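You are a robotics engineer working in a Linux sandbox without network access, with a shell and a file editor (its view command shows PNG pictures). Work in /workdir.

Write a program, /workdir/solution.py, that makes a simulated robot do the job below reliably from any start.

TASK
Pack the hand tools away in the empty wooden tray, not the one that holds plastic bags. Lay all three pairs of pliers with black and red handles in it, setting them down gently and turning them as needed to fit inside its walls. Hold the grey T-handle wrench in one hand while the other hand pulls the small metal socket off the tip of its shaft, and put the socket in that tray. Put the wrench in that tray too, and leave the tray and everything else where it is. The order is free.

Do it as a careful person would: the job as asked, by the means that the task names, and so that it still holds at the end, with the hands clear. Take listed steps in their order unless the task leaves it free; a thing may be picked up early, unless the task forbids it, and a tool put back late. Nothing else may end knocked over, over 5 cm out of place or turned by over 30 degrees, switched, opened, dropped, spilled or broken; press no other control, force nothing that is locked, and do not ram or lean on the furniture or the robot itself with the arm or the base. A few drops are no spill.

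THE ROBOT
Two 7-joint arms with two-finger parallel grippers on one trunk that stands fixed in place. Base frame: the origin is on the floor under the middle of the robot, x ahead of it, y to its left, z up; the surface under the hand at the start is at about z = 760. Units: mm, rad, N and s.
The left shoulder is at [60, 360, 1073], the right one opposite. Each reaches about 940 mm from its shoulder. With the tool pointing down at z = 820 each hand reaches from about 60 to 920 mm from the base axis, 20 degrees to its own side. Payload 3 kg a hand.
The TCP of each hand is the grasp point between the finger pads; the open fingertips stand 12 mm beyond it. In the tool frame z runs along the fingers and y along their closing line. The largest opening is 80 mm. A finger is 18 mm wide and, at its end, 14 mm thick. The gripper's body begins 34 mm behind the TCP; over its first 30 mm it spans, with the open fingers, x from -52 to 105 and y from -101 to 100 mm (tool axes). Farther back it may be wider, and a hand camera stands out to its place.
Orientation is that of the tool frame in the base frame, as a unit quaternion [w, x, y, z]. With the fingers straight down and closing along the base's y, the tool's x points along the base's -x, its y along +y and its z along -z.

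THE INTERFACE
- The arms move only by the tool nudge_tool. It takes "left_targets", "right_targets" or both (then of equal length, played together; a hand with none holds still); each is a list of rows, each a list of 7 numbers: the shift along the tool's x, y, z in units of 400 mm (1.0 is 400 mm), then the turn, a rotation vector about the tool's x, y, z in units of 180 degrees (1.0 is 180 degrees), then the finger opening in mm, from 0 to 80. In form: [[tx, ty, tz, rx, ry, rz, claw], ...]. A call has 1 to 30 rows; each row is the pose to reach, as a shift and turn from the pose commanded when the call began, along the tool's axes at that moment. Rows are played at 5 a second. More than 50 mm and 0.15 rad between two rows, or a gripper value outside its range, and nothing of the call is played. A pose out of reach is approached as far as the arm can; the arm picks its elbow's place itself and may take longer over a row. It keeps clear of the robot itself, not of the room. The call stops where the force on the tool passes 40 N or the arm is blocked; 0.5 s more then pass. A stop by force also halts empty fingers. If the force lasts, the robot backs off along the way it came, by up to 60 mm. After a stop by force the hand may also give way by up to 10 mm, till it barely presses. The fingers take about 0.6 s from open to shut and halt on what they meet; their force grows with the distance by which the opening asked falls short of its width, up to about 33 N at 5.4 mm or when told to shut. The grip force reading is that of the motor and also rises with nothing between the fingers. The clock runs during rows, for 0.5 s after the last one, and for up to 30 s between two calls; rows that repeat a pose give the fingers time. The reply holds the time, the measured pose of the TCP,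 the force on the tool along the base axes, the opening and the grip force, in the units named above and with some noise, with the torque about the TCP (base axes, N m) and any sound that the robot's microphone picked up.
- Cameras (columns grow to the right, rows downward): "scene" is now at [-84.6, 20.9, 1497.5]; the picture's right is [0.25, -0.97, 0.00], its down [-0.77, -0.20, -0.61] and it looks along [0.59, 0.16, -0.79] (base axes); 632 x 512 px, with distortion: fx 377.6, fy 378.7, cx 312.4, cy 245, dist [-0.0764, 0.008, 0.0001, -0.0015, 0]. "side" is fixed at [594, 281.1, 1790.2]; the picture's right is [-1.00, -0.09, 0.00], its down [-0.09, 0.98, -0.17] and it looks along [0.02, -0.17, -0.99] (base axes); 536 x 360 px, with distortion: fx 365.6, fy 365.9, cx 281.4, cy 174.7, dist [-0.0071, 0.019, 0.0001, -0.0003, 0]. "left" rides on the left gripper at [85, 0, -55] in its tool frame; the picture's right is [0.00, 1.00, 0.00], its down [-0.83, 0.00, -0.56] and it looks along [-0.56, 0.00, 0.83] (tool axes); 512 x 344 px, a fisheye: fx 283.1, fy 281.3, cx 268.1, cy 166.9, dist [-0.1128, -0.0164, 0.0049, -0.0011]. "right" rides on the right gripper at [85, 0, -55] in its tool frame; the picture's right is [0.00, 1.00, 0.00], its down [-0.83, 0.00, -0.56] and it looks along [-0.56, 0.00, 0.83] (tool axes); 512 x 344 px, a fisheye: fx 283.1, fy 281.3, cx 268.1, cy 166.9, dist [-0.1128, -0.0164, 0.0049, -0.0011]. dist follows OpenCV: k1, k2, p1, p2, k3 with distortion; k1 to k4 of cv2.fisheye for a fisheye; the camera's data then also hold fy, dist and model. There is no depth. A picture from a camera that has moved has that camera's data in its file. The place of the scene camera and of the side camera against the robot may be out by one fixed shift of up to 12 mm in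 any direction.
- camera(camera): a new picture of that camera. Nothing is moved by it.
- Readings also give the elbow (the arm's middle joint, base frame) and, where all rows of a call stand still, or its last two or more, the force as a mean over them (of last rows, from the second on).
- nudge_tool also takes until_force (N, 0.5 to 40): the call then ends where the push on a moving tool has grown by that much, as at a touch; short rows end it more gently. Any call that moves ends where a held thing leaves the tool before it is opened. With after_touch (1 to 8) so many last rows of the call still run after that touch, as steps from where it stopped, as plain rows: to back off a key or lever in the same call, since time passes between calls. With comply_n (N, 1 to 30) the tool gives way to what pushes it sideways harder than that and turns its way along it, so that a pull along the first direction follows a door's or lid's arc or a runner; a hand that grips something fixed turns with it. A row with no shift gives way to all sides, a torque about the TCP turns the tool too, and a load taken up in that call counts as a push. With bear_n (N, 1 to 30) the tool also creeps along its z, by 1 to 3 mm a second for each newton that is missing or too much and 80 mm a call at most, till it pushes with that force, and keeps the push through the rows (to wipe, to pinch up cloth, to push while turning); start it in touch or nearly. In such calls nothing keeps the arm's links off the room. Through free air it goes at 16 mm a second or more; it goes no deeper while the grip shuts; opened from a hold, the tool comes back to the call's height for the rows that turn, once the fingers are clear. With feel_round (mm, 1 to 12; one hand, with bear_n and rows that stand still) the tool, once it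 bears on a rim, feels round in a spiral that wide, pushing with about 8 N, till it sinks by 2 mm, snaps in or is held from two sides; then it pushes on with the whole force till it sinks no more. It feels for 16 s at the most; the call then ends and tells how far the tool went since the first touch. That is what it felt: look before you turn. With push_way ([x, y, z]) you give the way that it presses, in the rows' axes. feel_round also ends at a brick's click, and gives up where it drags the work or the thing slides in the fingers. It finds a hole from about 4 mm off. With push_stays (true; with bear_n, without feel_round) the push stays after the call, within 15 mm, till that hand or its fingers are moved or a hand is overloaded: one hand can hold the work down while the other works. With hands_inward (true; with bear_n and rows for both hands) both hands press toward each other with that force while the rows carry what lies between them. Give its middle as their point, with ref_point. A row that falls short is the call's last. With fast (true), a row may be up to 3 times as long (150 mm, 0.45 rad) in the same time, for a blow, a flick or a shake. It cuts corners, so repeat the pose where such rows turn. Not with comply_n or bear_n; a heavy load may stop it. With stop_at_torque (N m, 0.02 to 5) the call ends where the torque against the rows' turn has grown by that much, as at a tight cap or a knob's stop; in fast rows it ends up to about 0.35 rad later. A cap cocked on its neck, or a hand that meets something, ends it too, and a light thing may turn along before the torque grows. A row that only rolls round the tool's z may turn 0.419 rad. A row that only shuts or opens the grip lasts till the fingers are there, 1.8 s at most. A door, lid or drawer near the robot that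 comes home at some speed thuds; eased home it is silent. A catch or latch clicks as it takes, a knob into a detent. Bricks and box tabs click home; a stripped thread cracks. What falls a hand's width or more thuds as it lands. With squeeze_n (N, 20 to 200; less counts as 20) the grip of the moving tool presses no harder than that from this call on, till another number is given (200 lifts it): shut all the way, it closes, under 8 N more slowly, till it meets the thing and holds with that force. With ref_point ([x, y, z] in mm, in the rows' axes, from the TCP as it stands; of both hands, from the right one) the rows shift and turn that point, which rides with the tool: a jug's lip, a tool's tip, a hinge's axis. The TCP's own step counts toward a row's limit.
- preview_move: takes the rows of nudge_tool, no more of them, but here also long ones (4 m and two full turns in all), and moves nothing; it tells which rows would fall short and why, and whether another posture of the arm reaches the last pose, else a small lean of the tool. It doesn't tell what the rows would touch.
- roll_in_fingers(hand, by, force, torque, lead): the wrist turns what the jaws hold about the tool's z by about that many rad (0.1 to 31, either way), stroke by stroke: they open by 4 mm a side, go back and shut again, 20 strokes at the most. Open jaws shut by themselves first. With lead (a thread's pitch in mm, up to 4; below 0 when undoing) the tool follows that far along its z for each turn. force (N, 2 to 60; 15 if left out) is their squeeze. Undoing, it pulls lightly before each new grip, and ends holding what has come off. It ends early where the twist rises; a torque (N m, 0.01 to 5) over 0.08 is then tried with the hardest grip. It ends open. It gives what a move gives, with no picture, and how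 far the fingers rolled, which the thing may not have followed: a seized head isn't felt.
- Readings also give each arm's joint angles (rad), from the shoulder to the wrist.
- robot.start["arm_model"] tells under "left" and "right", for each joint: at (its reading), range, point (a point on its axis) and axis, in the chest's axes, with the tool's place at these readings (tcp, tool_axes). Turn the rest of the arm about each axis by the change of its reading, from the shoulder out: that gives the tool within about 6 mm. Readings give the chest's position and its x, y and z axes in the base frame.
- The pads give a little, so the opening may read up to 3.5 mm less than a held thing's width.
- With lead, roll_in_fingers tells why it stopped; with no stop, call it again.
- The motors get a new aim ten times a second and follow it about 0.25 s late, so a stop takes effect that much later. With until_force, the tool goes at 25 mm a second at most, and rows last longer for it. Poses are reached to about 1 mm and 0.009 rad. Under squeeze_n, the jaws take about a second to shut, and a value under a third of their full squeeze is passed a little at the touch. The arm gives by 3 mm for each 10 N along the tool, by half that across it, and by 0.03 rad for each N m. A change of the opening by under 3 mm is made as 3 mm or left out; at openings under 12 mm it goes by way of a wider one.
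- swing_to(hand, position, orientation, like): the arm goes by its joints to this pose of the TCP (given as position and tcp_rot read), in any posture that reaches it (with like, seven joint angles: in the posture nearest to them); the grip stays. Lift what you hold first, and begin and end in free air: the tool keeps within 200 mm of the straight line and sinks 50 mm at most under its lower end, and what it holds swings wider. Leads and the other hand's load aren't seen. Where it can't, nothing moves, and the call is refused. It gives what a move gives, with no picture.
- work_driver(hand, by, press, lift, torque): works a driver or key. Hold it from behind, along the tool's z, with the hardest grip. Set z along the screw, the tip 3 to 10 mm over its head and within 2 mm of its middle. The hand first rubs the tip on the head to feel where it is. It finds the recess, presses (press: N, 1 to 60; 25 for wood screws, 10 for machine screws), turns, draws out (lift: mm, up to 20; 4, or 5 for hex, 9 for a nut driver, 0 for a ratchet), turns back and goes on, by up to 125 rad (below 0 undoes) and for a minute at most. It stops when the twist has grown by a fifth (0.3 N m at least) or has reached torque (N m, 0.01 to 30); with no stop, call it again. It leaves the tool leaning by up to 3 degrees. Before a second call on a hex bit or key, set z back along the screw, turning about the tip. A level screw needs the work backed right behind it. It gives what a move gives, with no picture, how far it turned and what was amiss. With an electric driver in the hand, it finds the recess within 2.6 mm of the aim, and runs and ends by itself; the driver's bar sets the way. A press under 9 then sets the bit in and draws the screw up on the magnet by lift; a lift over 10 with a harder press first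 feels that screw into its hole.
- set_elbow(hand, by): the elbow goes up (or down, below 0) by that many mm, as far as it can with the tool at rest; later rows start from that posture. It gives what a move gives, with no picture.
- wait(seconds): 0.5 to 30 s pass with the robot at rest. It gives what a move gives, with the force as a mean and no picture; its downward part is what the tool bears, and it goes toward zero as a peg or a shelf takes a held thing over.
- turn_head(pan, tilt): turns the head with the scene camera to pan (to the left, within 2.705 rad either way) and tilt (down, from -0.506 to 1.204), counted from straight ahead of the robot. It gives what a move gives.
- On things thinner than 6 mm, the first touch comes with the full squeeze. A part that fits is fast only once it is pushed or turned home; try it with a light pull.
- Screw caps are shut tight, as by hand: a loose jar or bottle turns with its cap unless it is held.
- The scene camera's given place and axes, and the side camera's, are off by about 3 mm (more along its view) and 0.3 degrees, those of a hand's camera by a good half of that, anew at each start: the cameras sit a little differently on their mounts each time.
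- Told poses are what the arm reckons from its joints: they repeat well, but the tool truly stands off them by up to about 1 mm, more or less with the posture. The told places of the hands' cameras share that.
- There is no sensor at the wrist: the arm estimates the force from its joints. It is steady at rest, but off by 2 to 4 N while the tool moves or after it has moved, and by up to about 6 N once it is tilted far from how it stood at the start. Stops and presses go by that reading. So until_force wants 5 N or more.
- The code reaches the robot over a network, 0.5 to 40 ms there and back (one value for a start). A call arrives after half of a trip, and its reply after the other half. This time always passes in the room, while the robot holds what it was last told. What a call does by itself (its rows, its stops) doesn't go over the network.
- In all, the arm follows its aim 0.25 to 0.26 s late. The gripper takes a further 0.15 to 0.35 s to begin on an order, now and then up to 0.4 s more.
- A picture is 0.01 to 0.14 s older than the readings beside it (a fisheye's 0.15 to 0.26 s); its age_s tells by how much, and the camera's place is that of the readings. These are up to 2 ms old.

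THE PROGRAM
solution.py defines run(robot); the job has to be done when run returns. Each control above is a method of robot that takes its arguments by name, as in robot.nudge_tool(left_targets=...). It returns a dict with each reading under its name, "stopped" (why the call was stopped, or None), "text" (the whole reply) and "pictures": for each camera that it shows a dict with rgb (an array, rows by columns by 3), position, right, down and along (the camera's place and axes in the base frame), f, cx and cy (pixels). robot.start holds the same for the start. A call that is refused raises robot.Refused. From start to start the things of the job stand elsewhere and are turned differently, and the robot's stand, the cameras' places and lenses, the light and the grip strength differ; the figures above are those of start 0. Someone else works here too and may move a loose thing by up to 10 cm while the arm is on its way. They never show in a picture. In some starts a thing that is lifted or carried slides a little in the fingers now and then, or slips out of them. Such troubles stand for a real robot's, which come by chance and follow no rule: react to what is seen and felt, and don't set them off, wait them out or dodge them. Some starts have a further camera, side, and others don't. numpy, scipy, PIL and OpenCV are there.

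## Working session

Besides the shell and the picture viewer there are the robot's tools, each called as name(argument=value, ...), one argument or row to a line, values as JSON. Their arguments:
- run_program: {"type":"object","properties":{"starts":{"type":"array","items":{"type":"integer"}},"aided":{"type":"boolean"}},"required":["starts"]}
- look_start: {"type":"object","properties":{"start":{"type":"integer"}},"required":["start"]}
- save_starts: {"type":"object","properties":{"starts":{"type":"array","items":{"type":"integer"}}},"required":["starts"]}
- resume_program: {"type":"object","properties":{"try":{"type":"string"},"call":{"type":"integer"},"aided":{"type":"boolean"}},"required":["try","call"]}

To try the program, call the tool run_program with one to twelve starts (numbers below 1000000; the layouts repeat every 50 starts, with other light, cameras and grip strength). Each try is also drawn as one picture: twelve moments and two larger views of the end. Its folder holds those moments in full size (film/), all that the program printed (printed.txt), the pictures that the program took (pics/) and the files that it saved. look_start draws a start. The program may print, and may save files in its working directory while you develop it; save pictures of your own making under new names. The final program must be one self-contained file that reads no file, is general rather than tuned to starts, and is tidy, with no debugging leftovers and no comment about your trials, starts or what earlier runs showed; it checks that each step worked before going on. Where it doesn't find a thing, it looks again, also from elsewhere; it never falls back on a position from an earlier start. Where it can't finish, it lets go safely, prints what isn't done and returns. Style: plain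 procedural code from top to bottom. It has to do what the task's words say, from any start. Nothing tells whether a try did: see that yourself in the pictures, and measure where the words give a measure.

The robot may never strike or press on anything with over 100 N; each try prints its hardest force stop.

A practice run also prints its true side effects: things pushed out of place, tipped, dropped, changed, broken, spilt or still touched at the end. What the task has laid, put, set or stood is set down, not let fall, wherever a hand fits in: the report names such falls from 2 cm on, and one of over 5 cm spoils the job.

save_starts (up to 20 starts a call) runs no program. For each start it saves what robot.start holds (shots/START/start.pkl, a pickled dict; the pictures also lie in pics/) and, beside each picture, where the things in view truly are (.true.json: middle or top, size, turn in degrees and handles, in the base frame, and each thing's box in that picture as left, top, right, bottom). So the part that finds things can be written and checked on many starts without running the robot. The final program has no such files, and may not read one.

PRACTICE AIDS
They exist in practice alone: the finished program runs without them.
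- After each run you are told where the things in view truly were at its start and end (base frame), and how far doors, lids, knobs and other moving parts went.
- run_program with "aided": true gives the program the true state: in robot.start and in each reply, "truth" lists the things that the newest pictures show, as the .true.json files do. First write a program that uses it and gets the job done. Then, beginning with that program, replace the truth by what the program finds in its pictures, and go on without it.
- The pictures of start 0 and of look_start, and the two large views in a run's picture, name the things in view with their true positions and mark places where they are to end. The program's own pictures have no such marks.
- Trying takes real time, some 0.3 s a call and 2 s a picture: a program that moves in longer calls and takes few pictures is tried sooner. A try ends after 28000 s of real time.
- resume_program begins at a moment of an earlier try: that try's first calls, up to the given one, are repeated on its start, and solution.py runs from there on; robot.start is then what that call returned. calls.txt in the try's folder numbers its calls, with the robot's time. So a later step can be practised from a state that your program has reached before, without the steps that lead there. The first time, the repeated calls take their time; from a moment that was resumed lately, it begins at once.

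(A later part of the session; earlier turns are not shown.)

```bash
cd /workdir && ls dev runs && cat dev/a_see.py
```

```text
dev:
a_see.py
avg.py
avg_flat.npy
avg_long.npy
avg_nut .npy
avg_smal.npy
avg_t-ha.npy
b_act.py
base.py
build.sh
c_dev.py
geo.py
lg.sh
list.py
p1.py
show.py
sock.py
sock2.py
t2.py
tl.py
tp.py
tplan.py
tt.py
v.png

runs:
004_start0
005_start7
006_start0
007_start15
008_start1
008_start16
008_start46
009_start0
010_start1
010_start15
010_start2
010_start3
010_start36
010_start38
"""Packs three pairs of pliers, a T-handle wrench and its socket into the empty tray.

The tools and the tray are found by fitting their outlines to the hand cameras'
pictures. The left hand lays everything in the tray. The right hand holds the
wrench while the left pulls the socket, and passes on what the left cannot reach.
Lengths are in mm, angles in rad.
"""
import cv2
import numpy as np
from scipy.spatial.transform import Rotation

TABLE = 760.0
FLOOR = TABLE + 4
RIM = TABLE + 50
CARRY = TABLE + 98
TRAY_IN = np.array([153.0, 75.5])
WALL = 7.0
SOCKET_SEAT = -160.0

LONG, FLAT, SMALL = "long-nose pliers", "flat-nose pliers", "small pliers"
WRENCH, SOCKET, TIP, TRAY = "wrench", "socket", "socket on its shaft", "tray"
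PLIERS = (LONG, FLAT, SMALL)
TOOLS = PLIERS + (SOCKET, WRENCH)
RED, GREY, RING, STEEL, LIGHT = range(5)
GOOD_MATCH = 0.3

SIDE = {"left": 1, "right": -1}
REACH = 794.0
REACH_PER_LEAN = 195.0
MAX_LEAN = 0.14
WRIST_RANGE = 2.45

CELL = 2.0
GRID = np.stack(np.meshgrid(np.arange(250, 1200, CELL), np.arange(-500, 700, CELL)), -1).astype("f4")
RNG = np.random.default_rng(1)


# ---------------------------------------------------------------- shapes
# A thing's pose is [x, y, z, yaw, pitch, roll, hinge opening]. Its shape has
#   probes: points on its edges (centre, edge direction, radius, colour, hinge side, weight),
#   balls:  its volume (centre, radius, hinge side),
#   marks:  patches of colour that give it away (centre, hinge side),
#   grips:  where to take it (x, y, turn of the hand, rise of the TCP, preference).

def edge(x, y, outward, radius, colour, side=0, weight=1.0, z=0.0):
    return [x, y, z, -np.sin(outward), np.cos(outward), 0, radius, colour, side, weight]


def rod(x, y, along, radius, colour, side=0, weight=1.0):
    return [edge(x, y, along + s * np.pi / 2, radius, colour, side, weight) for s in (1, -1)]


def shape(probes, balls=(), marks=(), grips=(), rest=0.0):
    return {"probes": np.array(probes, "f4"), "balls": np.array(balls, "f4"),
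            "marks": np.array(marks, "f4"), "grips": grips, "rest": rest}


def pliers_shape(handle, collar, cap, jaw):
    """Pliers with the pivot at the origin and the jaws along x."""
    xs, ys = np.array(handle, float).T
    probes, balls, marks = [], [[0, 0, 0, 7.4, 0]], []
    for s in (1, -1):
        def on_handle(x):
            y, behind = np.interp([x, x - 2], xs, ys)
            return x, s * y, np.arctan2(s * (behind - y), -2)

        for x in np.linspace(collar[0] - 5, cap[1] + 5, 4):
            probes += rod(*on_handle(x), 5.9, GREY, s)
        probes += rod(*on_handle(-15), 4.2, GREY, s)
        for span, radius in ((collar, 6.6), (cap, 5.8)):
            probes += rod(*on_handle(np.mean(span)), radius, RED, s, 1.5)
            marks.append([*on_handle(np.mean(span))[:2], 0, s])
        for end, turn in ((collar[0], 0), (collar[1], np.pi), (cap[1], np.pi)):
            x, y, along = on_handle(end)
            probes.append(edge(x, y, along + turn, 0, RED, s, 1.5, z=4.5))
        probes.append(edge(*on_handle(cap[0] + 4.5), 4.5, RED, s, 1.5))
        probes.append(edge(0, 0, s * np.pi / 2, 8.5, GREY))
        probes += [edge(x, 0, -s * np.pi / 2, 7.5 - 0.122 * x, GREY, s) for x in (0.5 * jaw + 5, jaw - 3)]
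        probes.append(edge(jaw - 2, -s * 1.5, 0, 2, GREY, s, 0.5))
        balls += [[*on_handle(x)[:2], 0, 6.5, s] for x in np.arange(cap[0] + 6, -18, 6.0)]
        balls += [[*on_handle(-12)[:2], 0, 4, s]]
        balls += [[x, -s * 2, 0, 5.5 - 0.1 * x, s] for x in np.arange(jaw - 3, 6, -6.0)]
    grips = [(2, 0, 0, 7.5, 0), (2, 0, 0.3, 7.5, -3), (2, 0, -0.3, 7.5, -3), (0.7 * cap[0], 0, 0, 7.5, -3)]
    return shape(probes, balls, marks, grips, 7.4)


def wrench_shape():
    """The wrench with its neck at the origin and its shaft along -x."""
    probes = rod(-6, 0, 0, 11.3, GREY) + rod(8, 0, 0, 11.3, GREY)
    for y in (-38, -28, -19, 19, 28, 38):
        probes += rod(28.5, y, np.pi / 2, 14.5 - 0.0021 * y * y, GREY)
    probes += [edge(28.5, y, 0, 14.5, GREY) for y in (-7, 7)]
    probes += [edge(28.5, s * 39, s * np.pi / 2, 8, GREY) for s in (1, -1)]
    probes += [edge(0, y, outward, 3.5, RING, 0, 1.5, z)
               for y, z in ((-6, 9.5), (0, 11), (6, 9.5)) for outward in (0, np.pi)]
    for x in np.linspace(-25, -128, 8):
        probes += rod(x, 0, 0, 3.8, STEEL, 0, 0.7)
    balls = [[28.5, y, 0, 14 - 0.0021 * y * y, 0] for y in np.linspace(-39, 39, 11)]
    balls += [[x, 0, 0, 11.3, 0] for x in (-3, 4, 11)]
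    balls += [[x, 0, 0, 4, 0] for x in np.linspace(-138, -16, 16)]
    grips = [(-1, 0, 0, 1.5, 0), (-26, 0, 0, 3, -6), (28.5, 24, np.pi / 2, 1.5, -8), (28.5, -24, np.pi / 2, 1.5, -8)]
    return shape(probes, balls, [(0, 0, 10, 0)], grips, 13.7)


def socket_shape(on_shaft):
    """The socket with its middle at the origin and its narrow end along x."""
    probes = [edge(-19, 0, np.pi, 4, STEEL, 0, 3)]
    for x, radius in ((-17, 8), (-10, 8), (-3, 8), (4, 8), (15, 6.5)):
        probes += rod(x, 0, 0, radius, STEEL)
    if on_shaft:
        for x in np.linspace(28, 90, 5):
            probes += rod(x, 0, 0, 3.8, STEEL)
    else:
        probes.append(edge(18, 0, 0, 4, STEEL, 0, 3))
    balls = [[x, 0, 0, 8.3, 0] for x in (-15, -5, 5, 15)]
    return shape(probes, balls, [(0, 0, 0, 0)], [(-4, 0, 0, 6.5, 0), (0, 0, np.pi / 2, 6.5, -6)], 8.3)


def tray_shape():
    """The tray's rim with its long side along x."""
    a, b = TRAY_IN + WALL / 2
    probes, balls = [], []
    for s in (1, -1):
        for x in np.linspace(-a + 8, a - 8, 16):
            probes += rod(x, s * b, 0, WALL / 2, LIGHT)
        for y in np.linspace(-b + 8, b - 8, 10):
            probes += rod(s * a, y, np.pi / 2, WALL / 2, LIGHT)
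        balls += [[x, s * b, -WALL / 2, WALL / 2, 0] for x in np.linspace(-a, a, 80)]
        balls += [[s * a, y, -WALL / 2, WALL / 2, 0] for y in np.linspace(-b, b, 40)]
    return shape(probes, balls)


SHAPES = {
    LONG: pliers_shape([(-75, 25.2), (-63, 24.8), (-55, 23.8), (-45, 20.8), (-25, 12.3), (0, -1)],
                       collar=(-29.5, -20.5), cap=(-73, -63), jaw=41.5),
    FLAT: pliers_shape([(-96, 17.6), (-74, 17.4), (-50, 15), (-25.5, 11.8), (0, -1)],
                       collar=(-32, -19.5), cap=(-94, -81), jaw=33),
    SMALL: pliers_shape([(-62, 12), (-39, 12), (-22.5, 11), (0, -1)],
                        collar=(-25.5, -19.5), cap=(-60, -52.5), jaw=12),
    WRENCH: wrench_shape(), SOCKET: socket_shape(False), TIP: socket_shape(True), TRAY: tray_shape()}


def wrap(angle):
    return (angle + np.pi) % (2 * np.pi) - np.pi


def heading(yaw):
    return np.array([np.cos(yaw), np.sin(yaw), 0.0])


def placed(points, side, poses, shift=True):
    """Points of a shape in the base frame, for each of several poses."""
    poses = np.atleast_2d(poses).astype("f4")
    x, y, z = np.asarray(points, "f4").T
    turn = -0.5 * poses[:, 6:7] * side
    c, s = np.cos(turn), np.sin(turn)
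    x, y = c * x - s * y, s * x + c * y
    (cy, cp, cr), (sy, sp, sr) = np.cos(poses.T[3:6, :, None]), np.sin(poses.T[3:6, :, None])
    y, z = cr * y - sr * z, sr * y + cr * z
    x, z = cp * x + sp * z, cp * z - sp * x
    turned = np.stack([cy * x - sy * y, sy * x + cy * y, z], -1)
    return turned + poses[:, None, :3] if shift else turned


def balls_of(name, pose):
    """Rows of x, y, z, radius."""
    balls = SHAPES[name]["balls"]
    return np.c_[placed(balls[:, :3], balls[:, 4], pose)[0], balls[:, 3]]


def middle_of(name, pose):
    balls = balls_of(name, pose)[:, :3]
    return (balls.min(0) + balls.max(0)) / 2


def bottom_of(name, pose):
    balls = balls_of(name, pose)
    return (balls[:, 2] - balls[:, 3]).min()


def wall_room(tray, points):
    """How far points lie inside the tray's walls."""
    local = (np.asarray(points)[..., :2] - tray[:2]) @ np.array([heading(tray[3]), heading(tray[3] + np.pi / 2)]).T[:2]
    return (TRAY_IN - np.abs(local)).min(-1)


def ground_under(tray, point):
    return FLOOR if tray is not None and wall_room(tray, point) > 0 else TABLE


def cells_of(points):
    """Flat indices of the grid's cells under points."""
    col, row = np.moveaxis(np.round((points[..., :2] - GRID[0, 0]) / CELL).astype(int), -1, 0)
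    return np.ravel_multi_index((row, col), GRID.shape[:2], mode="clip")


# ---------------------------------------------------------------- pictures

def project(view, points):
    q = (np.asarray(points, "f4") - view["eye"]) @ view["axes"]
    x, y, z = q[..., 0], q[..., 1], q[..., 2]
    k = view["dist"]
    r = np.sqrt(x * x + y * y) + 1e-6
    t = np.minimum(np.arctan2(r, z), 1.3)
    t2 = t * t
    scale = t * (1 + t2 * (k[0] + t2 * (k[1] + t2 * (k[2] + t2 * k[3])))) / r
    return view["f"] * x * scale + view["cx"], view["fy"] * y * scale + view["cy"]


def back_project(view, pixels, z):
    matrix = np.array([[view["f"], 0, view["cx"]], [0, view["fy"], view["cy"]], [0, 0, 1]])
    flat = cv2.fisheye.undistortPoints(np.array(pixels, float).reshape(-1, 1, 2), matrix, np.array(view["dist"]))[:, 0]
    rays = np.c_[flat, np.ones(len(flat))] @ view["axes"].T
    return view["eye"] + rays * ((z - view["eye"][2]) / np.minimum(rays[:, 2:], -0.05))


def sample(image, u, v):
    return cv2.remap(image, np.atleast_2d(u), np.atleast_2d(v), cv2.INTER_LINEAR)


def colour_map(view, colour):
    return np.split(view["maps"], 5)[colour]


def make_view(picture, tcp, rot, gap):
    """Colour maps of a hand camera's picture, relative to the cloth, with the gripper masked out."""
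    view = {key: float(picture[key]) for key in ("f", "fy", "cx", "cy")}
    view["dist"] = [float(k) for k in picture["dist"]]
    view["eye"] = np.array(picture["position"], "f4")
    view["axes"] = np.array([picture["right"], picture["down"], picture["along"]], "f4").T
    rgb = cv2.GaussianBlur(picture["rgb"].astype("f4"), (0, 0), 0.7)
    rows, cols = np.indices(rgb.shape[:2])
    clear = (np.hypot(cols - view["cx"], rows - view["cy"]) < 0.9 * view["f"]).astype("f4")
    parts = [[(x, y + dy, z) for x, z in ((25, -34), (-25, -34), (25, -70)) for dy in (0, 26)]
             for y in range(-104, 104, 26)]
    for s in (1, -1):
        for ends in (((13, -1, 15), (-7, -1, 15)), ((-7, 3, 15), (-40, 7, 30))):
            parts.append([(x, s * (gap / 2 + y), z) for x in (-11, 11) for z, *faces in ends for y in faces])
    for part in parts:
        pixels = np.stack(project(view, tcp + np.array(part) @ rot.T), -1)
        cv2.fillConvexPoly(clear, cv2.convexHull(pixels.astype("i4")), 0)
    log = np.log(rgb + 8)
    light, a, b = log.mean(2), log[..., 0] - log[..., 1], log[..., 1] - log[..., 2]
    cloth = (clear > 0) & (a > 0.03) & (b > 0.03) & (a < 0.35) & (b < 0.35)
    cloth = cloth if cloth.sum() > 500 else clear > 0
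    a, b = a - np.median(a[cloth]), b - np.median(b[cloth])
    red = np.clip(np.minimum((a - 0.07) / 0.25, (a + b + 0.08) / 0.15), 0, 1)
    grey = np.clip(np.minimum(-(a + b) / 0.24, (0.05 - a) / 0.12), 0, 1)
    smooth = cv2.GaussianBlur(np.dstack([a, b]), (0, 0), 1.2)
    steel = -np.clip(smooth.sum(2), -0.2, 0.1) / 0.15 - light / 0.9
    view["maps"] = np.vstack([red, grey, a / 0.2, steel, light / 0.25]).astype("f4")
    view["bare"] = (np.hypot(smooth[..., 0], 0.8 * smooth[..., 1]) < 0.07).astype("f4")
    view["clear"] = clear
    return view


def from_above(view, image, z):
    """An image laid out on the grid at a height, and where the view covers the grid."""
    u, v = project(view, np.dstack([GRID, np.full(GRID.shape[:2], z, "f4")]))
    return sample(image, u, v), sample(view["clear"], u, v) > 0.99


def hide(view, name, pose, margin=-1.0):
    """A copy of the view in which a thing that is accounted for no longer counts."""
    balls = balls_of(name, pose)
    sizes = view["f"] * (balls[:, 3] + margin) / np.linalg.norm(balls[:, :3] - view["eye"], axis=1)
    clear = view["clear"].copy()
    for u, v, size in zip(*project(view, balls[:, :3]), sizes):
        cv2.circle(clear, (int(u), int(v)), int(size + 0.5), 0, -1)
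    return dict(view, clear=clear)


def seen_steeply(view, points):
    away = points - view["eye"]
    return np.hypot(away[..., 0], away[..., 1]) < -1.4 * away[..., 2]


def share_in_view(name, pose, views):
    centres = balls_of(name, pose)[:, :3]
    return np.mean([sample(view["clear"], *project(view, centres)) * seen_steeply(view, centres) for view in views])


def match(name, poses, views, step=2.2, least=0.7):
    """How well the outline at each pose agrees with the views; 1 is perfect.

    An outline of which less than the share 'least' is in view loses in proportion.
    """
    probes = SHAPES[name]["probes"]
    radius, colour, side, weight = probes[:, 6:].T
    centres = placed(probes[:, :3], side, poses)
    along = placed(probes[:, 3:6], side, poses, shift=False)
    inner = np.where(radius > 0, np.maximum(radius - step, 0), -min(step, 2.5))
    contrast, seen = 0, 0
    for view in views:
        outward = np.cross(along, view["eye"] - centres)
        outward /= np.sqrt((outward * outward).sum(-1, keepdims=True)) + 1e-6
        values, visible = [], weight
        for offset in (inner, radius + step):
            u, v = project(view, centres + outward * offset[:, None])
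            visible = visible * (sample(view["clear"], u, v) > 0.99)
            values.append(sample(view["maps"], u, v + colour * len(view["clear"])))
        contrast = contrast + (np.clip(values[0] - values[1], -1, 1) * visible).sum(1)
        seen = seen + visible.sum(1)
    return contrast / np.maximum(seen, least * len(views) * weight.sum())


def refine(name, pose, views, size=1.0, fixed=(), least=0.7):
    """Climbs from a rough pose to the best match nearby; gives the pose and its score."""
    spread = size * np.array([3, 3, 3, 0.06, 0.05, 0.05, 0.08])
    spread[list(fixed) + [6] * (name not in PLIERS) + [5] * (name in (SOCKET, TIP))] = 0
    if name == TRAY:
        spread *= [1, 1, 0, 0.3, 0, 0, 0]
    pose = np.array(pose, float)
    cloud = RNG.normal(size=(150, 7)) * spread
    for step in [3.0] * 4 + [1.8] * 10:
        poses = np.vstack([pose, pose + cloud])
        poses[:, 6] = np.clip(poses[:, 6], 0, 0.56)
        scores = match(name, poses, views, step, least) - 0.1 * np.abs(poses[:, 4:6]).sum(1)
        best = poses[np.argsort(-scores)[:20]]
        cloud = RNG.normal(size=(150, 20)) @ (best - pose) / 20 ** 0.5 + RNG.normal(size=(150, 7)) * spread * 0.06
        pose = best[:8].mean(0)
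    return pose, float(match(name, pose, views, least=least)[0])


def spots(view, colour, size, z):
    """Points at a height where a colour stands out from its surroundings, the strongest first."""
    image = colour_map(view, colour)
    blob = cv2.GaussianBlur(image, (0, 0), size) - cv2.GaussianBlur(image, (0, 0), 3 * size)
    rows, cols = np.nonzero((blob == cv2.dilate(blob, np.ones((7, 7)))) & (view["clear"] > 0) & (blob > 0.12))
    if not len(rows):
        return np.zeros((0, 3))
    points = back_project(view, np.c_[cols, rows][np.argsort(-blob[rows, cols])], z)
    return points[seen_steeply(view, points)]


def guesses(name, views, open_ground, count=4):
    """Rough poses, from trying each turn of the shape on each spot of its colour."""
    marks, found = SHAPES[name]["marks"], []
    turns = np.array([[0, 0, 0, yaw, 0, 0, opening] for yaw in np.radians(np.arange(0, 360, 8))
                      for opening in ((0, 0.25, 0.5) if name in PLIERS else (0,))])
    offsets = placed(marks[:, :3], marks[:, 3], turns).reshape(-1, 3)
    for view in views:
        if name == SOCKET:
            points = spots(view, STEEL, 4.0, TABLE + 10)
            points = points[open_ground.take(cells_of(points))][:60]
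        else:
            points = spots(view, RING, 1.8, TABLE + SHAPES[name]["rest"] + marks[0, 2] + 5)[:30]
        if not len(points):
            continue
        poses = np.tile(np.repeat(turns, len(marks), 0), (len(points), 1))
        poses[:, :3] = (points[:, None] - offsets).reshape(-1, 3)
        scores = match(name, poses, [view], 3.5)
        for _ in range(count):
            pose = poses[np.argmax(scores)]
            scores[(np.linalg.norm(poses[:, :2] - pose[:2], axis=1) < 12) & (np.cos(poses[:, 3] - pose[3]) > 0.96)] = -1
            ray = view["eye"] - middle_of(name, pose)
            column = np.tile(pose, (24, 1))
            column[:, :3] += np.arange(-9, 63, 3)[:, None] * ray / ray[2]
            by_height = match(name, column, views, 3.5)
            found.append((by_height.max(), column[np.argmax(by_height)]))
    return [pose for _, pose in sorted(found, key=lambda item: -item[0])[:count]]


def settle(name, pose, views, tray):
    """Puts a fitted thing exactly on the ground, or on one layer of tools, if it is close to that."""
    if name != WRENCH and np.abs(pose[4:6]).max() < 0.1:
        pose = pose * [1, 1, 1, 1, 0, 0, 1]
    height = bottom_of(name, pose) - ground_under(tray, pose)
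    levels = [level for level in (0, 15) if abs(height - level) < 7.5]
    if not levels:
        return pose
    pose = pose + np.array([0, 0, levels[0] - height, 0, 0, 0, 0])
    return refine(name, pose, views, 0.5, fixed=(2, 4, 5))[0]


def find_socket(last, views, tray, open_ground):
    """The socket has no colour of its own, so it counts only where it lies low on ground that was empty."""
    starts = guesses(SOCKET, views, open_ground) + ([] if last is None else [last])
    fits = [refine(SOCKET, pose, views) for pose in starts]
    fits = [(pose, score) for pose, score in fits if score > 1.3 * GOOD_MATCH and open_ground.take(cells_of(pose))
            and abs(bottom_of(SOCKET, pose) - ground_under(tray, pose) - 5) < 16]
    if not fits:
        return None
    pose, score = max(fits, key=lambda fit: fit[1])
    return settle(SOCKET, pose, views, tray), score


def find_things(expected, views, tray, open_ground):
    """Fits things one by one, the plainest first, so that none is counted twice.

    'expected' gives each name its last known pose, or None. Returns the pose and score of those seen.
    """
    fits, found = {}, {}
    for name, last in expected.items():
        if name != SOCKET:
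            starts = guesses(name, views, open_ground) + ([] if last is None else [last])
            fits[name] = [refine(name, pose, views) for pose in starts]
    while any(fits.values()):
        name, pose, score = max(((n, *fit) for n in fits for fit in fits[n]), key=lambda item: item[2])
        del fits[name]
        if score < GOOD_MATCH:
            break
        found[name] = settle(name, pose, views, tray), score
        views = [hide(view, name, pose) for view in views]
        for other in fits:
            fits[other] = [refine(other, p, views, 0.6) if abs(match(other, p, views)[0] - s) > 0.02 else (p, s)
                           for p, s in fits[other]]
    socket = find_socket(expected[SOCKET], views, tray, open_ground) if SOCKET in expected else None
    return {**found, SOCKET: socket} if socket else found


def find_tray(views):
    """The pose of a light rim round a plain wooden floor, or None."""
    ridges, seen = 0, 0
    for view in views:
        light, covered = from_above(view, colour_map(view, LIGHT), RIM)
        ridge = cv2.morphologyEx(cv2.GaussianBlur(light, (0, 0), 0.8), cv2.MORPH_TOPHAT,
                                 cv2.getStructuringElement(cv2.MORPH_ELLIPSE, (9, 9)))
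        ridges, seen = ridges + np.minimum(ridge, 0.5) * covered, seen + covered
    ridges = np.where(seen > 0, ridges / np.maximum(seen, 1) - 0.1, 0).astype("f4")
    corners = np.array([[1, 1, 0], [1, -1, 0], [-1, -1, 0], [-1, 1, 0]]) * [*(TRAY_IN + WALL / 2), 0]
    rough = []
    for yaw in np.radians(np.arange(0, 180, 2)):
        outline = placed(corners, 0, [0, 0, 0, yaw, 0, 0, 0])[0, :, :2] / CELL
        rim = cv2.polylines(np.zeros((181, 181), "f4"), [np.round(outline + 90).astype("i4")], True, 1)
        floor = cv2.fillConvexPoly(np.zeros((181, 181), "f4"), np.round(outline * 0.85 + 90).astype("i4"), 1)
        fit = cv2.filter2D(ridges, -1, rim / rim.sum() - floor / floor.sum(), borderType=cv2.BORDER_CONSTANT)
        cell = np.unravel_index(fit.argmax(), fit.shape)
        rough.append((fit[cell], [*GRID[cell], RIM, yaw, 0, 0, 0]))
    rough.sort(key=lambda item: -item[0])
    fits = [refine(TRAY, pose, views, least=0.4) for _, pose in rough[:6]]
    greys = [from_above(view, colour_map(view, GREY), FLOOR + 15) for view in views]
    for pose, score in sorted(fits, key=lambda fit: -fit[1]):
        inside = wall_room(pose, GRID) > 15
        floor = np.concatenate([grey[inside & covered] for grey, covered in greys])
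        if score > GOOD_MATCH and floor.size and floor.mean() < 0.35:
            return pose
    return None
```

```bash
cd /workdir && sed -n 1,420p dev/b_act.py
```

```text
# ---------------------------------------------------------------- arms
# A tool pose is [x, y, z, yaw, lean x, lean y]: the fingers point down, close
# across the yaw and may lean a little outward to reach farther.

def other_hand(hand):
    return "right" if hand == "left" else "left"


def from_shoulder(hand, points):
    """Level distance and bearing of points from the hand's shoulder."""
    x, y = (np.asarray(points)[..., :2] - [60, 360 * SIDE[hand]]).T
    return np.hypot(x, y), np.arctan2(y, x)


def lean_needed(hand, points):
    return np.maximum(from_shoulder(hand, points)[0] - REACH, 0) / REACH_PER_LEAN


def wrist_middle(hand, points):
    """The yaw at which the last joint stands in the middle of its range."""
    return from_shoulder(hand, points)[1] - SIDE[hand] * np.pi / 4


def reaches(hand, points, yaw):
    return (lean_needed(hand, points) <= MAX_LEAN) & (np.abs(wrap(yaw - wrist_middle(hand, points))) < WRIST_RANGE)


def tool_at(hand, point, yaw):
    lean = lean_needed(hand, point) * heading(from_shoulder(hand, point)[1])
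    return np.array([*point[:3], yaw, *lean[:2]])


def at_height(tool, z):
    return np.array([*tool[:2], z, *tool[3:]])


def tool_axes(tool):
    return (Rotation.from_rotvec([tool[5], -tool[4], 0]) * Rotation.from_euler("ZY", [tool[3], np.pi])).as_matrix()


def tool_frame(job, hand):
    w, x, y, z = job["reading"][hand + "_tcp_rot"]
    return np.array(job["reading"][hand + "_position"], float), Rotation.from_quat([x, y, z, w]).as_matrix()


def tool_pose(job, hand):
    tcp, rot = tool_frame(job, hand)
    return np.array([*tcp, np.arctan2(-rot[1, 0], -rot[0, 0]), *rot[:2, 2]])


def finger_gap(job, hand):
    return job["reading"][hand + "_finger_gap"]


def nudge(job, hand, rows, **options):
    """Plays rows of shift and turn with the hand's present opening; False if the call was stopped."""
    rows = [[float(value) for value in (*row, job["opening"][hand])] for row in rows]
    job["reading"] = job["robot"].nudge_tool(**{hand + "_targets": rows}, **options)
    if job["held"][hand] and finger_gap(job, hand) < 4:
        name = job["held"][hand]["name"]
        print(f"The {name} slipped out of the {hand} hand.")
        job["known"][name] = held_pose(job, hand)
        job["held"][hand] = None
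    return not job["reading"]["stopped"]


def set_fingers(job, hand, opening):
    job["opening"][hand] = opening
    nudge(job, hand, [np.zeros(6)] * 2)


def move(job, hand, goal, step=35.0, **options):
    """Goes straight to a tool pose, turning the way that the wrist allows; True if it arrived."""
    start, goal = tool_pose(job, hand), np.array(goal, float)
    for tool in (start, goal):
        tool[3] = wrist_middle(hand, tool) + wrap(tool[3] - wrist_middle(hand, tool))
    count = int(max(np.linalg.norm(goal[:3] - start[:3]) / step, np.linalg.norm(goal[3:] - start[3:]) / 0.12)) + 1
    path = [*np.linspace(start, goal, count + 1)[1:], goal]
    for part in np.array_split(path, len(path) // 24 + 1):
        tcp, rot = tool_frame(job, hand)
        rows = [[*(tool[:3] - tcp) @ rot / 400, *Rotation.from_matrix(rot.T @ tool_axes(tool)).as_rotvec() / np.pi]
                for tool in part]
        if not nudge(job, hand, rows, **options):
            return False
    return np.linalg.norm(tool_pose(job, hand)[:3] - goal[:3]) < 5


def travel(job, hand, goal):
    """Goes to a tool pose by a way that stays above the things on the table; True if it arrived."""
    here = tool_pose(job, hand)
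    if here[2] < CARRY - 5 and not move(job, hand, at_height(here, CARRY), 15):
        return False
    if not move(job, hand, at_height(goal, max(goal[2], CARRY))):
        return False
    return goal[2] >= CARRY or move(job, hand, goal, 15)


def feel_down(job, hand, goal):
    """Sinks slowly to a tool pose or to the first touch; gives the height that is left."""
    for _ in range(2):
        if tool_pose(job, hand)[2] > goal[2] + 14:
            move(job, hand, at_height(goal, goal[2] + 12), 5, until_force=7)
    if tool_pose(job, hand)[2] <= goal[2] + 14:
        move(job, hand, goal, 2, until_force=6)
    return tool_pose(job, hand)[2] - goal[2]


def park(job, hand):
    """Takes an empty hand out of the way, to its own side."""
    here, goal = tool_pose(job, hand), tool_at(hand, [380, 480 * SIDE[hand], TABLE + 260], 0.0)
    if job["held"][hand] is None and np.linalg.norm(here[:3] - goal[:3]) > 10:
        if here[2] < TABLE + 140:
            move(job, hand, at_height(here, TABLE + 140), 25)
        move(job, hand, goal, 45)


def upright(rot):
    return Rotation.from_matrix(rot) * Rotation.from_euler("y", np.pi)


def note_held(job, hand, pose):
    """Keeps a thing's pose as seen from the hand that holds it."""
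    tcp, rot = tool_frame(job, hand)
    back = upright(rot).inv()
    angles = (back * Rotation.from_euler("ZYX", pose[3:6])).as_euler("ZYX")
    job["held"][hand]["pose"] = np.array([*back.apply(pose[:3] - tcp), *angles, pose[6]])


def held_pose(job, hand):
    tcp, rot = tool_frame(job, hand)
    pose = job["held"][hand]["pose"]
    angles = (upright(rot) * Rotation.from_euler("ZYX", pose[3:6])).as_euler("ZYX")
    return np.array([*(tcp + upright(rot).apply(pose[:3])), *angles, pose[6]])


# ---------------------------------------------------------------- looking

def look(job, hand):
    picture = job["robot"].camera(camera=hand)["pictures"][hand]
    return make_view(picture, *tool_frame(job, hand), finger_gap(job, hand))


def look_twice(job, hand, point, height, yaw):
    """Two views of a point from the left and the right, with the TCP so high above it."""
    park(job, other_hand(hand))
    if job["held"][hand] is None:
        job["opening"][hand] = 80
    centre = point + heading(yaw) * (85 - 0.52 * (height + 55)) + [0, 0, height]
    distance, bearing = from_shoulder(hand, centre)
    centre -= heading(bearing) * max(distance - (REACH - 25), 0)
    sides = [centre + heading(yaw + s * np.pi / 2) * 0.3 * height for s in (1, -1)]
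    views = []
    for side in sorted(sides, key=lambda side: np.linalg.norm(side - tool_pose(job, hand)[:3])):
        travel(job, hand, tool_at(hand, side, yaw))
        views.append(look(job, hand))
    return views


def map_clutter(job, views):
    """Marks on the grid whatever is not known to be bare cloth, leaving out the tools."""
    bare, seen = 0, 0
    for view in views:
        for name, pose in job["known"].items():
            view = hide(view, name, pose, 4)
        cloth, covered = from_above(view, view["bare"], TABLE)
        bare, seen = bare + cloth * covered, seen + covered
    clutter = cv2.morphologyEx((bare <= 0.45 * seen).astype("u1"), cv2.MORPH_OPEN, np.ones((3, 3)))
    job["clutter"] = (clutter > 0) & (room_round(obstacles(job, TRAY)) > 12)


def find(job, expected, views):
    open_ground = ~job["clutter"]
    if job["tray"] is not None:
        inside = wall_room(job["tray"], GRID)
        open_ground = np.where(inside > -40, np.abs(inside + WALL / 2) > WALL, open_ground)
    return find_things(expected, views, job["tray"], open_ground)


def survey(job, names, x=660):
    """Looks over the table with both hands for the named things and the tray."""
    views, best = [], {}
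    for hand, y in (("right", -90), ("left", 290)):
        pair = look_twice(job, hand, np.array([x, y, TABLE]), 260, 0.0)
        views += pair
        expected = {name: job["known"].get(name) for name in TOOLS if name != SOCKET or SOCKET in names}
        for name, (pose, score) in find(job, expected, pair).items():
            if name in names and score > best.get(name, 0):
                job["known"][name], best[name] = pose, score
    if job["tray"] is None:
        job["tray"] = find_tray(views)
    if job["clutter"].all():
        map_clutter(job, views)
    return set(best)


def locate_tray(job):
    """Measures the tray from above where it was last seen; False if it is not there."""
    for height, turn in ((230, 0), (300, 0.7), (300, -0.7)):
        point = np.array([*job["tray"][:2], TABLE])
        views = look_twice(job, "left", point, height, from_shoulder("left", point)[1] + turn)
        if job["held"]["left"]:
            views[1] = hide(views[1], job["held"]["left"]["name"], held_pose(job, "left"), 3)
        tray = find_tray(views)
        if tray is not None:
            job["tray"] = tray
            return True
    return False


def tray_still_there(job, views):
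    if share_in_view(TRAY, job["tray"], views) < 0.2:
        return True
    nearby = job["tray"] + RNG.uniform(-1, 1, (200, 7)) * [5, 5, 0, 0.02, 0, 0, 0]
    return match(TRAY, nearby, views, 3.0, 0.1).max() > 0.7 * GOOD_MATCH


def inspect(job, hand, name, height, turn):
    """Looks where a thing was last known and updates all tools in view; True if that one was seen."""
    point = np.array([*middle_of(name, job["known"][name])[:2], TABLE])
    views = look_twice(job, hand, point, height, from_shoulder(hand, point)[1] + turn)
    expected = {other: pose for other, pose in job["known"].items()
                if other == name or share_in_view(other, pose, views) > 0.4}
    found = find(job, expected, views)
    job["known"].update({other: pose for other, (pose, score) in found.items() if other == name or score > 0.5})
    return name in found


def locate(job, hand, name):
    """Finds a thing where it was last known, then from higher up and other sides, then anywhere."""
    if name in job["known"]:
        for height, turn in ((140, 0), (220, 0), (150, 1.2), (150, -1.2)):
            looker = hand if lean_needed(hand, job["known"][name]) <= MAX_LEAN else nearer_hand(job["known"][name])
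            if inspect(job, looker, name, height, turn * SIDE[looker] * (1 if turn < 0 else 0.8)):
                return True
    for x in (660, 480, 820):
        if name in survey(job, [name], x) and inspect(job, nearer_hand(job["known"][name]), name, 140, 0):
            return True
    return False


def nearer_hand(point):
    return "left" if point[1] > 0 else "right"


def check_in_hand(job, hand):
    """Measures how a thing lies in the fingers now; gives the view with that thing left out."""
    name, view = job["held"][hand]["name"], look(job, hand)
    if name in PLIERS:
        pose, score = refine(name, held_pose(job, hand), [view], 1.5, fixed=(5,), least=0.4)
        if score > GOOD_MATCH:
            note_held(job, hand, pose)
    return hide(view, name, held_pose(job, hand), 3)


# ---------------------------------------------------------------- planning

def socket_seat(wrench):
    return np.array([*placed([[SOCKET_SEAT, 0, 0]], 0, wrench)[0, 0], *wrench[3:]])


def body_of(job, name, pose):
    """A thing's balls; the wrench has the socket on it until that is pulled."""
    if name == WRENCH and not job["socket_off"]:
        return np.vstack([balls_of(WRENCH, pose), balls_of(SOCKET, socket_seat(pose))])
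    return balls_of(name, pose)


def obstacles(job, *left_out):
    """Balls of the tray and of the tools that lie about."""
    things = {**job["known"], TRAY: job["tray"]}
    return np.vstack([np.zeros((0, 4))] + [body_of(job, name, pose) for name, pose in things.items()
                                           if name not in left_out])


def in_tray(job, name):
    balls = balls_of(name, job["known"][name])
    return (wall_room(job["tray"], balls) > 0).all() and (balls[:, 2] < RIM - 5).all()


def finger_room(tool, opening, balls):
    """The gap between the balls and the fingers as they come down open and then close."""
    x, y, z = ((balls[:, :3] - tool[:3]) @ tool_axes(tool)).T
    outer = opening / 2 + 14 + np.clip((-6 - z) * 2 / 3, 0, 14)
    beyond = np.array([np.abs(x) - 9, np.abs(y) - outer, z - 12])
    return (np.linalg.norm(np.maximum(beyond, 0), axis=0) + np.minimum(beyond.max(0), 0) - balls[:, 3]).min()


def opening_for(name, pose, tool):
    balls = balls_of(name, pose)
    x, y, _ = ((balls[:, :3] - tool[:3]) @ tool_axes(tool)).T
    return 2 * (np.abs(y) + balls[:, 3])[np.abs(x) < 9 + balls[:, 3] / 2].max() + 15


def grip_tool(hand, pose, grip):
    x, y, turn, rise = grip[:4]
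    return tool_at(hand, placed([[x, y, 0]], 0, pose)[0, 0] + [0, 0, rise], pose[3] + turn)


def best_grip(job, hand, name, variety=0.0):
    """The score and the grip with the most room for the fingers; below 0 it is a doubtful one."""
    pose, others, best = job["known"][name], obstacles(job, name), (-np.inf, None)
    for_pulling = name == WRENCH and not job["socket_off"]
    for x, y, turn, rise, preference in SHAPES[name]["grips"][:1 if for_pulling else None]:
        for flip in (0, np.pi):
            grip = (x, y, turn + flip, rise)
            tool = grip_tool(hand, pose, grip)
            opening = opening_for(name, pose, tool)
            if reaches(hand, tool, tool[3]) and opening <= 80:
                score = (9 + preference - 2 * (bool(flip) != for_pulling) + variety * RNG.normal()
                         + 2 * min(finger_room(tool, opening, others) - 2, 0) - 30 * lean_needed(hand, tool))
                best = max(best, (score, grip), key=lambda item: item[0])
    return best


def room_round(balls, taken=False):
    """For each cell of the grid, the level distance to the nearest ball or taken cell."""
    free = np.ones(GRID.shape[:2], "u1") - np.uint8(taken)
    for x, y, _, radius in balls:
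        col, row = np.round(([x, y] - GRID[0, 0]) / CELL)
        cv2.circle(free, (int(col), int(row)), int(round(radius / CELL)), 0, -1)
    return np.minimum(cv2.distanceTransform(free, cv2.DIST_L2, 5), 50) * CELL


def load_of(job, name):
    """Balls of a thing and of the opened fingers, round an upright tool at the origin."""
    held = next((held for held in job["held"].values() if held and held["name"] == name), None)
    if held:
        pose, opening = held["pose"], held["opening"]
    else:
        x, y, _, rise, _ = SHAPES[name]["grips"][0]
        pose = np.array([-x, -y, -rise, 0, 0, 0, job["known"][name][6] if name in job["known"] else 0])
        opening = opening_for(name, pose, np.zeros(6))
    fingers = [[0, s * (opening / 2 + 6), 0, 10] for s in (1, -1)]
    body = balls_of(name, pose) if name == WRENCH and not held else body_of(job, name, pose)
    return np.vstack([body, fingers])


def spread_out(hand, points, yaws):
    """All reachable poses of an upright tool at these points and yaws, in the form of things' poses."""
    poses = np.zeros((len(points) * len(yaws), 7))
    poses[:, :2], poses[:, 3] = np.repeat(points, len(yaws), 0), np.tile(yaws, len(points))
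    return poses[reaches(hand, poses, poses[:, 3])]


def wall_margin(tray, load, poses):
    """The gap between the tray's walls and a load, whose fingers are wider at the rim's height."""
    wide = np.vstack([load, load[-2:] + [[0, 13, 0, 2], [0, -13, 0, 2]]])
    return (wall_room(tray, placed(wide[:, :3], 0, poses)) - wide[:, 3]).min(1)


def tray_options(job, name):
    """Every reachable way to lay a thing between the tray's walls."""
    tray, load = job["tray"], load_of(job, name)
    points = GRID[::2, ::2][wall_room(tray, GRID[::2, ::2]) > 15]
    poses = spread_out("left", points, tray[3] + np.radians(np.arange(0, 360, 15)))
    poses = poses[RNG.random(len(poses)) < 0.6]
    walls = wall_margin(tray, load, poses)
    poses, walls = poses[walls > 2], walls[walls > 2]
    centres = placed(load[:, :3], 0, poses)
    return {"poses": poses, "centres": centres, "cells": cells_of(centres), "radii": load[:, 3],
            "walls": walls, "lean": 40 * lean_needed("left", poses)}


def option_scores(option, before, after):
    """The least gap of each option; the fingers only have to miss what is laid before."""
    gaps = np.c_[np.minimum(before, after).take(option["cells"][:, :-2]), before.take(option["cells"][:, -2:])]
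    gaps -= option["radii"]
    least = np.minimum(np.minimum(gaps.min(1) + 5, option["walls"]), 14)
    return least - option["lean"] + 0.03 * np.minimum(gaps, 20).mean(1)


def plan_tray(job, name):
    """A tool pose that lays the thing in the tray and leaves room for those still to come, or None."""
    to_come = [other for other in TOOLS if other != name and not (other in job["known"] and in_tray(job, other))]
    options = [tray_options(job, other) for other in [name] + to_come]
    if not len(options[0]["poses"]):
        return None
    options = [option for option in options if len(option["poses"])]
    lying, empty, best = room_round(obstacles(job, TRAY)), room_round([]), (-np.inf, None)
    for _ in range(25):
        bodies, loads = [empty] * len(options), [empty] * len(options)
        scores, chosen = np.zeros(len(options)), {}
        corner = heading(RNG.uniform(0, 2 * np.pi))
        by_size = np.argsort([len(option["poses"]) * RNG.uniform(0.3, 1) for option in options])
        for sweep in range(3):
            for k in by_size:
                option = options[k]
                score = option_scores(option, np.min([lying] + bodies[:k], 0), np.min([empty] + loads[k + 1:], 0))
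                if sweep == 0:
                    pick = np.argmax(np.minimum(score, 11) + 0.04 * option["centres"].mean(1) @ corner
                                     + 0.5 * RNG.normal(size=len(score)))
                else:
                    pick = np.argmax(score)
                balls = np.c_[option["centres"][pick], option["radii"]]
                bodies[k], loads[k] = room_round(balls[:-2]), room_round(balls)
                scores[k], chosen[k] = score[pick], option["poses"][pick]
        best = max(best, (scores.min() + 0.1 * scores.mean(), chosen[0]), key=lambda item: item[0])
        if best[0] > 14:
            break
    return tool_at("left", best[1], best[1][3])


def plan_table(job, hand, load, yaws):
    """The pose of an upright tool that has a load over bare cloth in the reach of both hands."""
    points = GRID[::5, ::5].reshape(-1, 2)
    away = points - tool_pose(job, other_hand(hand))[:2]
    usable = (lean_needed("left", points) == 0) & (lean_needed("right", points) == 0) & (points[:, 0] > 450)
    usable &= (np.linalg.norm(away, axis=1) > 240) & (away[:, 1] * SIDE[hand] > 140)
    poses = spread_out(hand, points[usable], yaws)
    room = room_round(obstacles(job), job["clutter"] | (wall_room(job["tray"], GRID) > -WALL - 12))
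    gaps = room.take(cells_of(placed(load[:, :3], 0, poses))) - load[:, 3]
    here = tool_pose(job, hand)
    score = np.minimum(gaps.min(1), 22) + 0.2 * np.minimum(gaps, 22).mean(1)
    score -= 0.03 * np.linalg.norm(poses[:, :2] - here[:2], axis=1) + 1.5 * np.abs(wrap(poses[:, 3] - here[3]))
    pose = poses[np.argmax(score)]
    return tool_at(hand, pose, pose[3])
```

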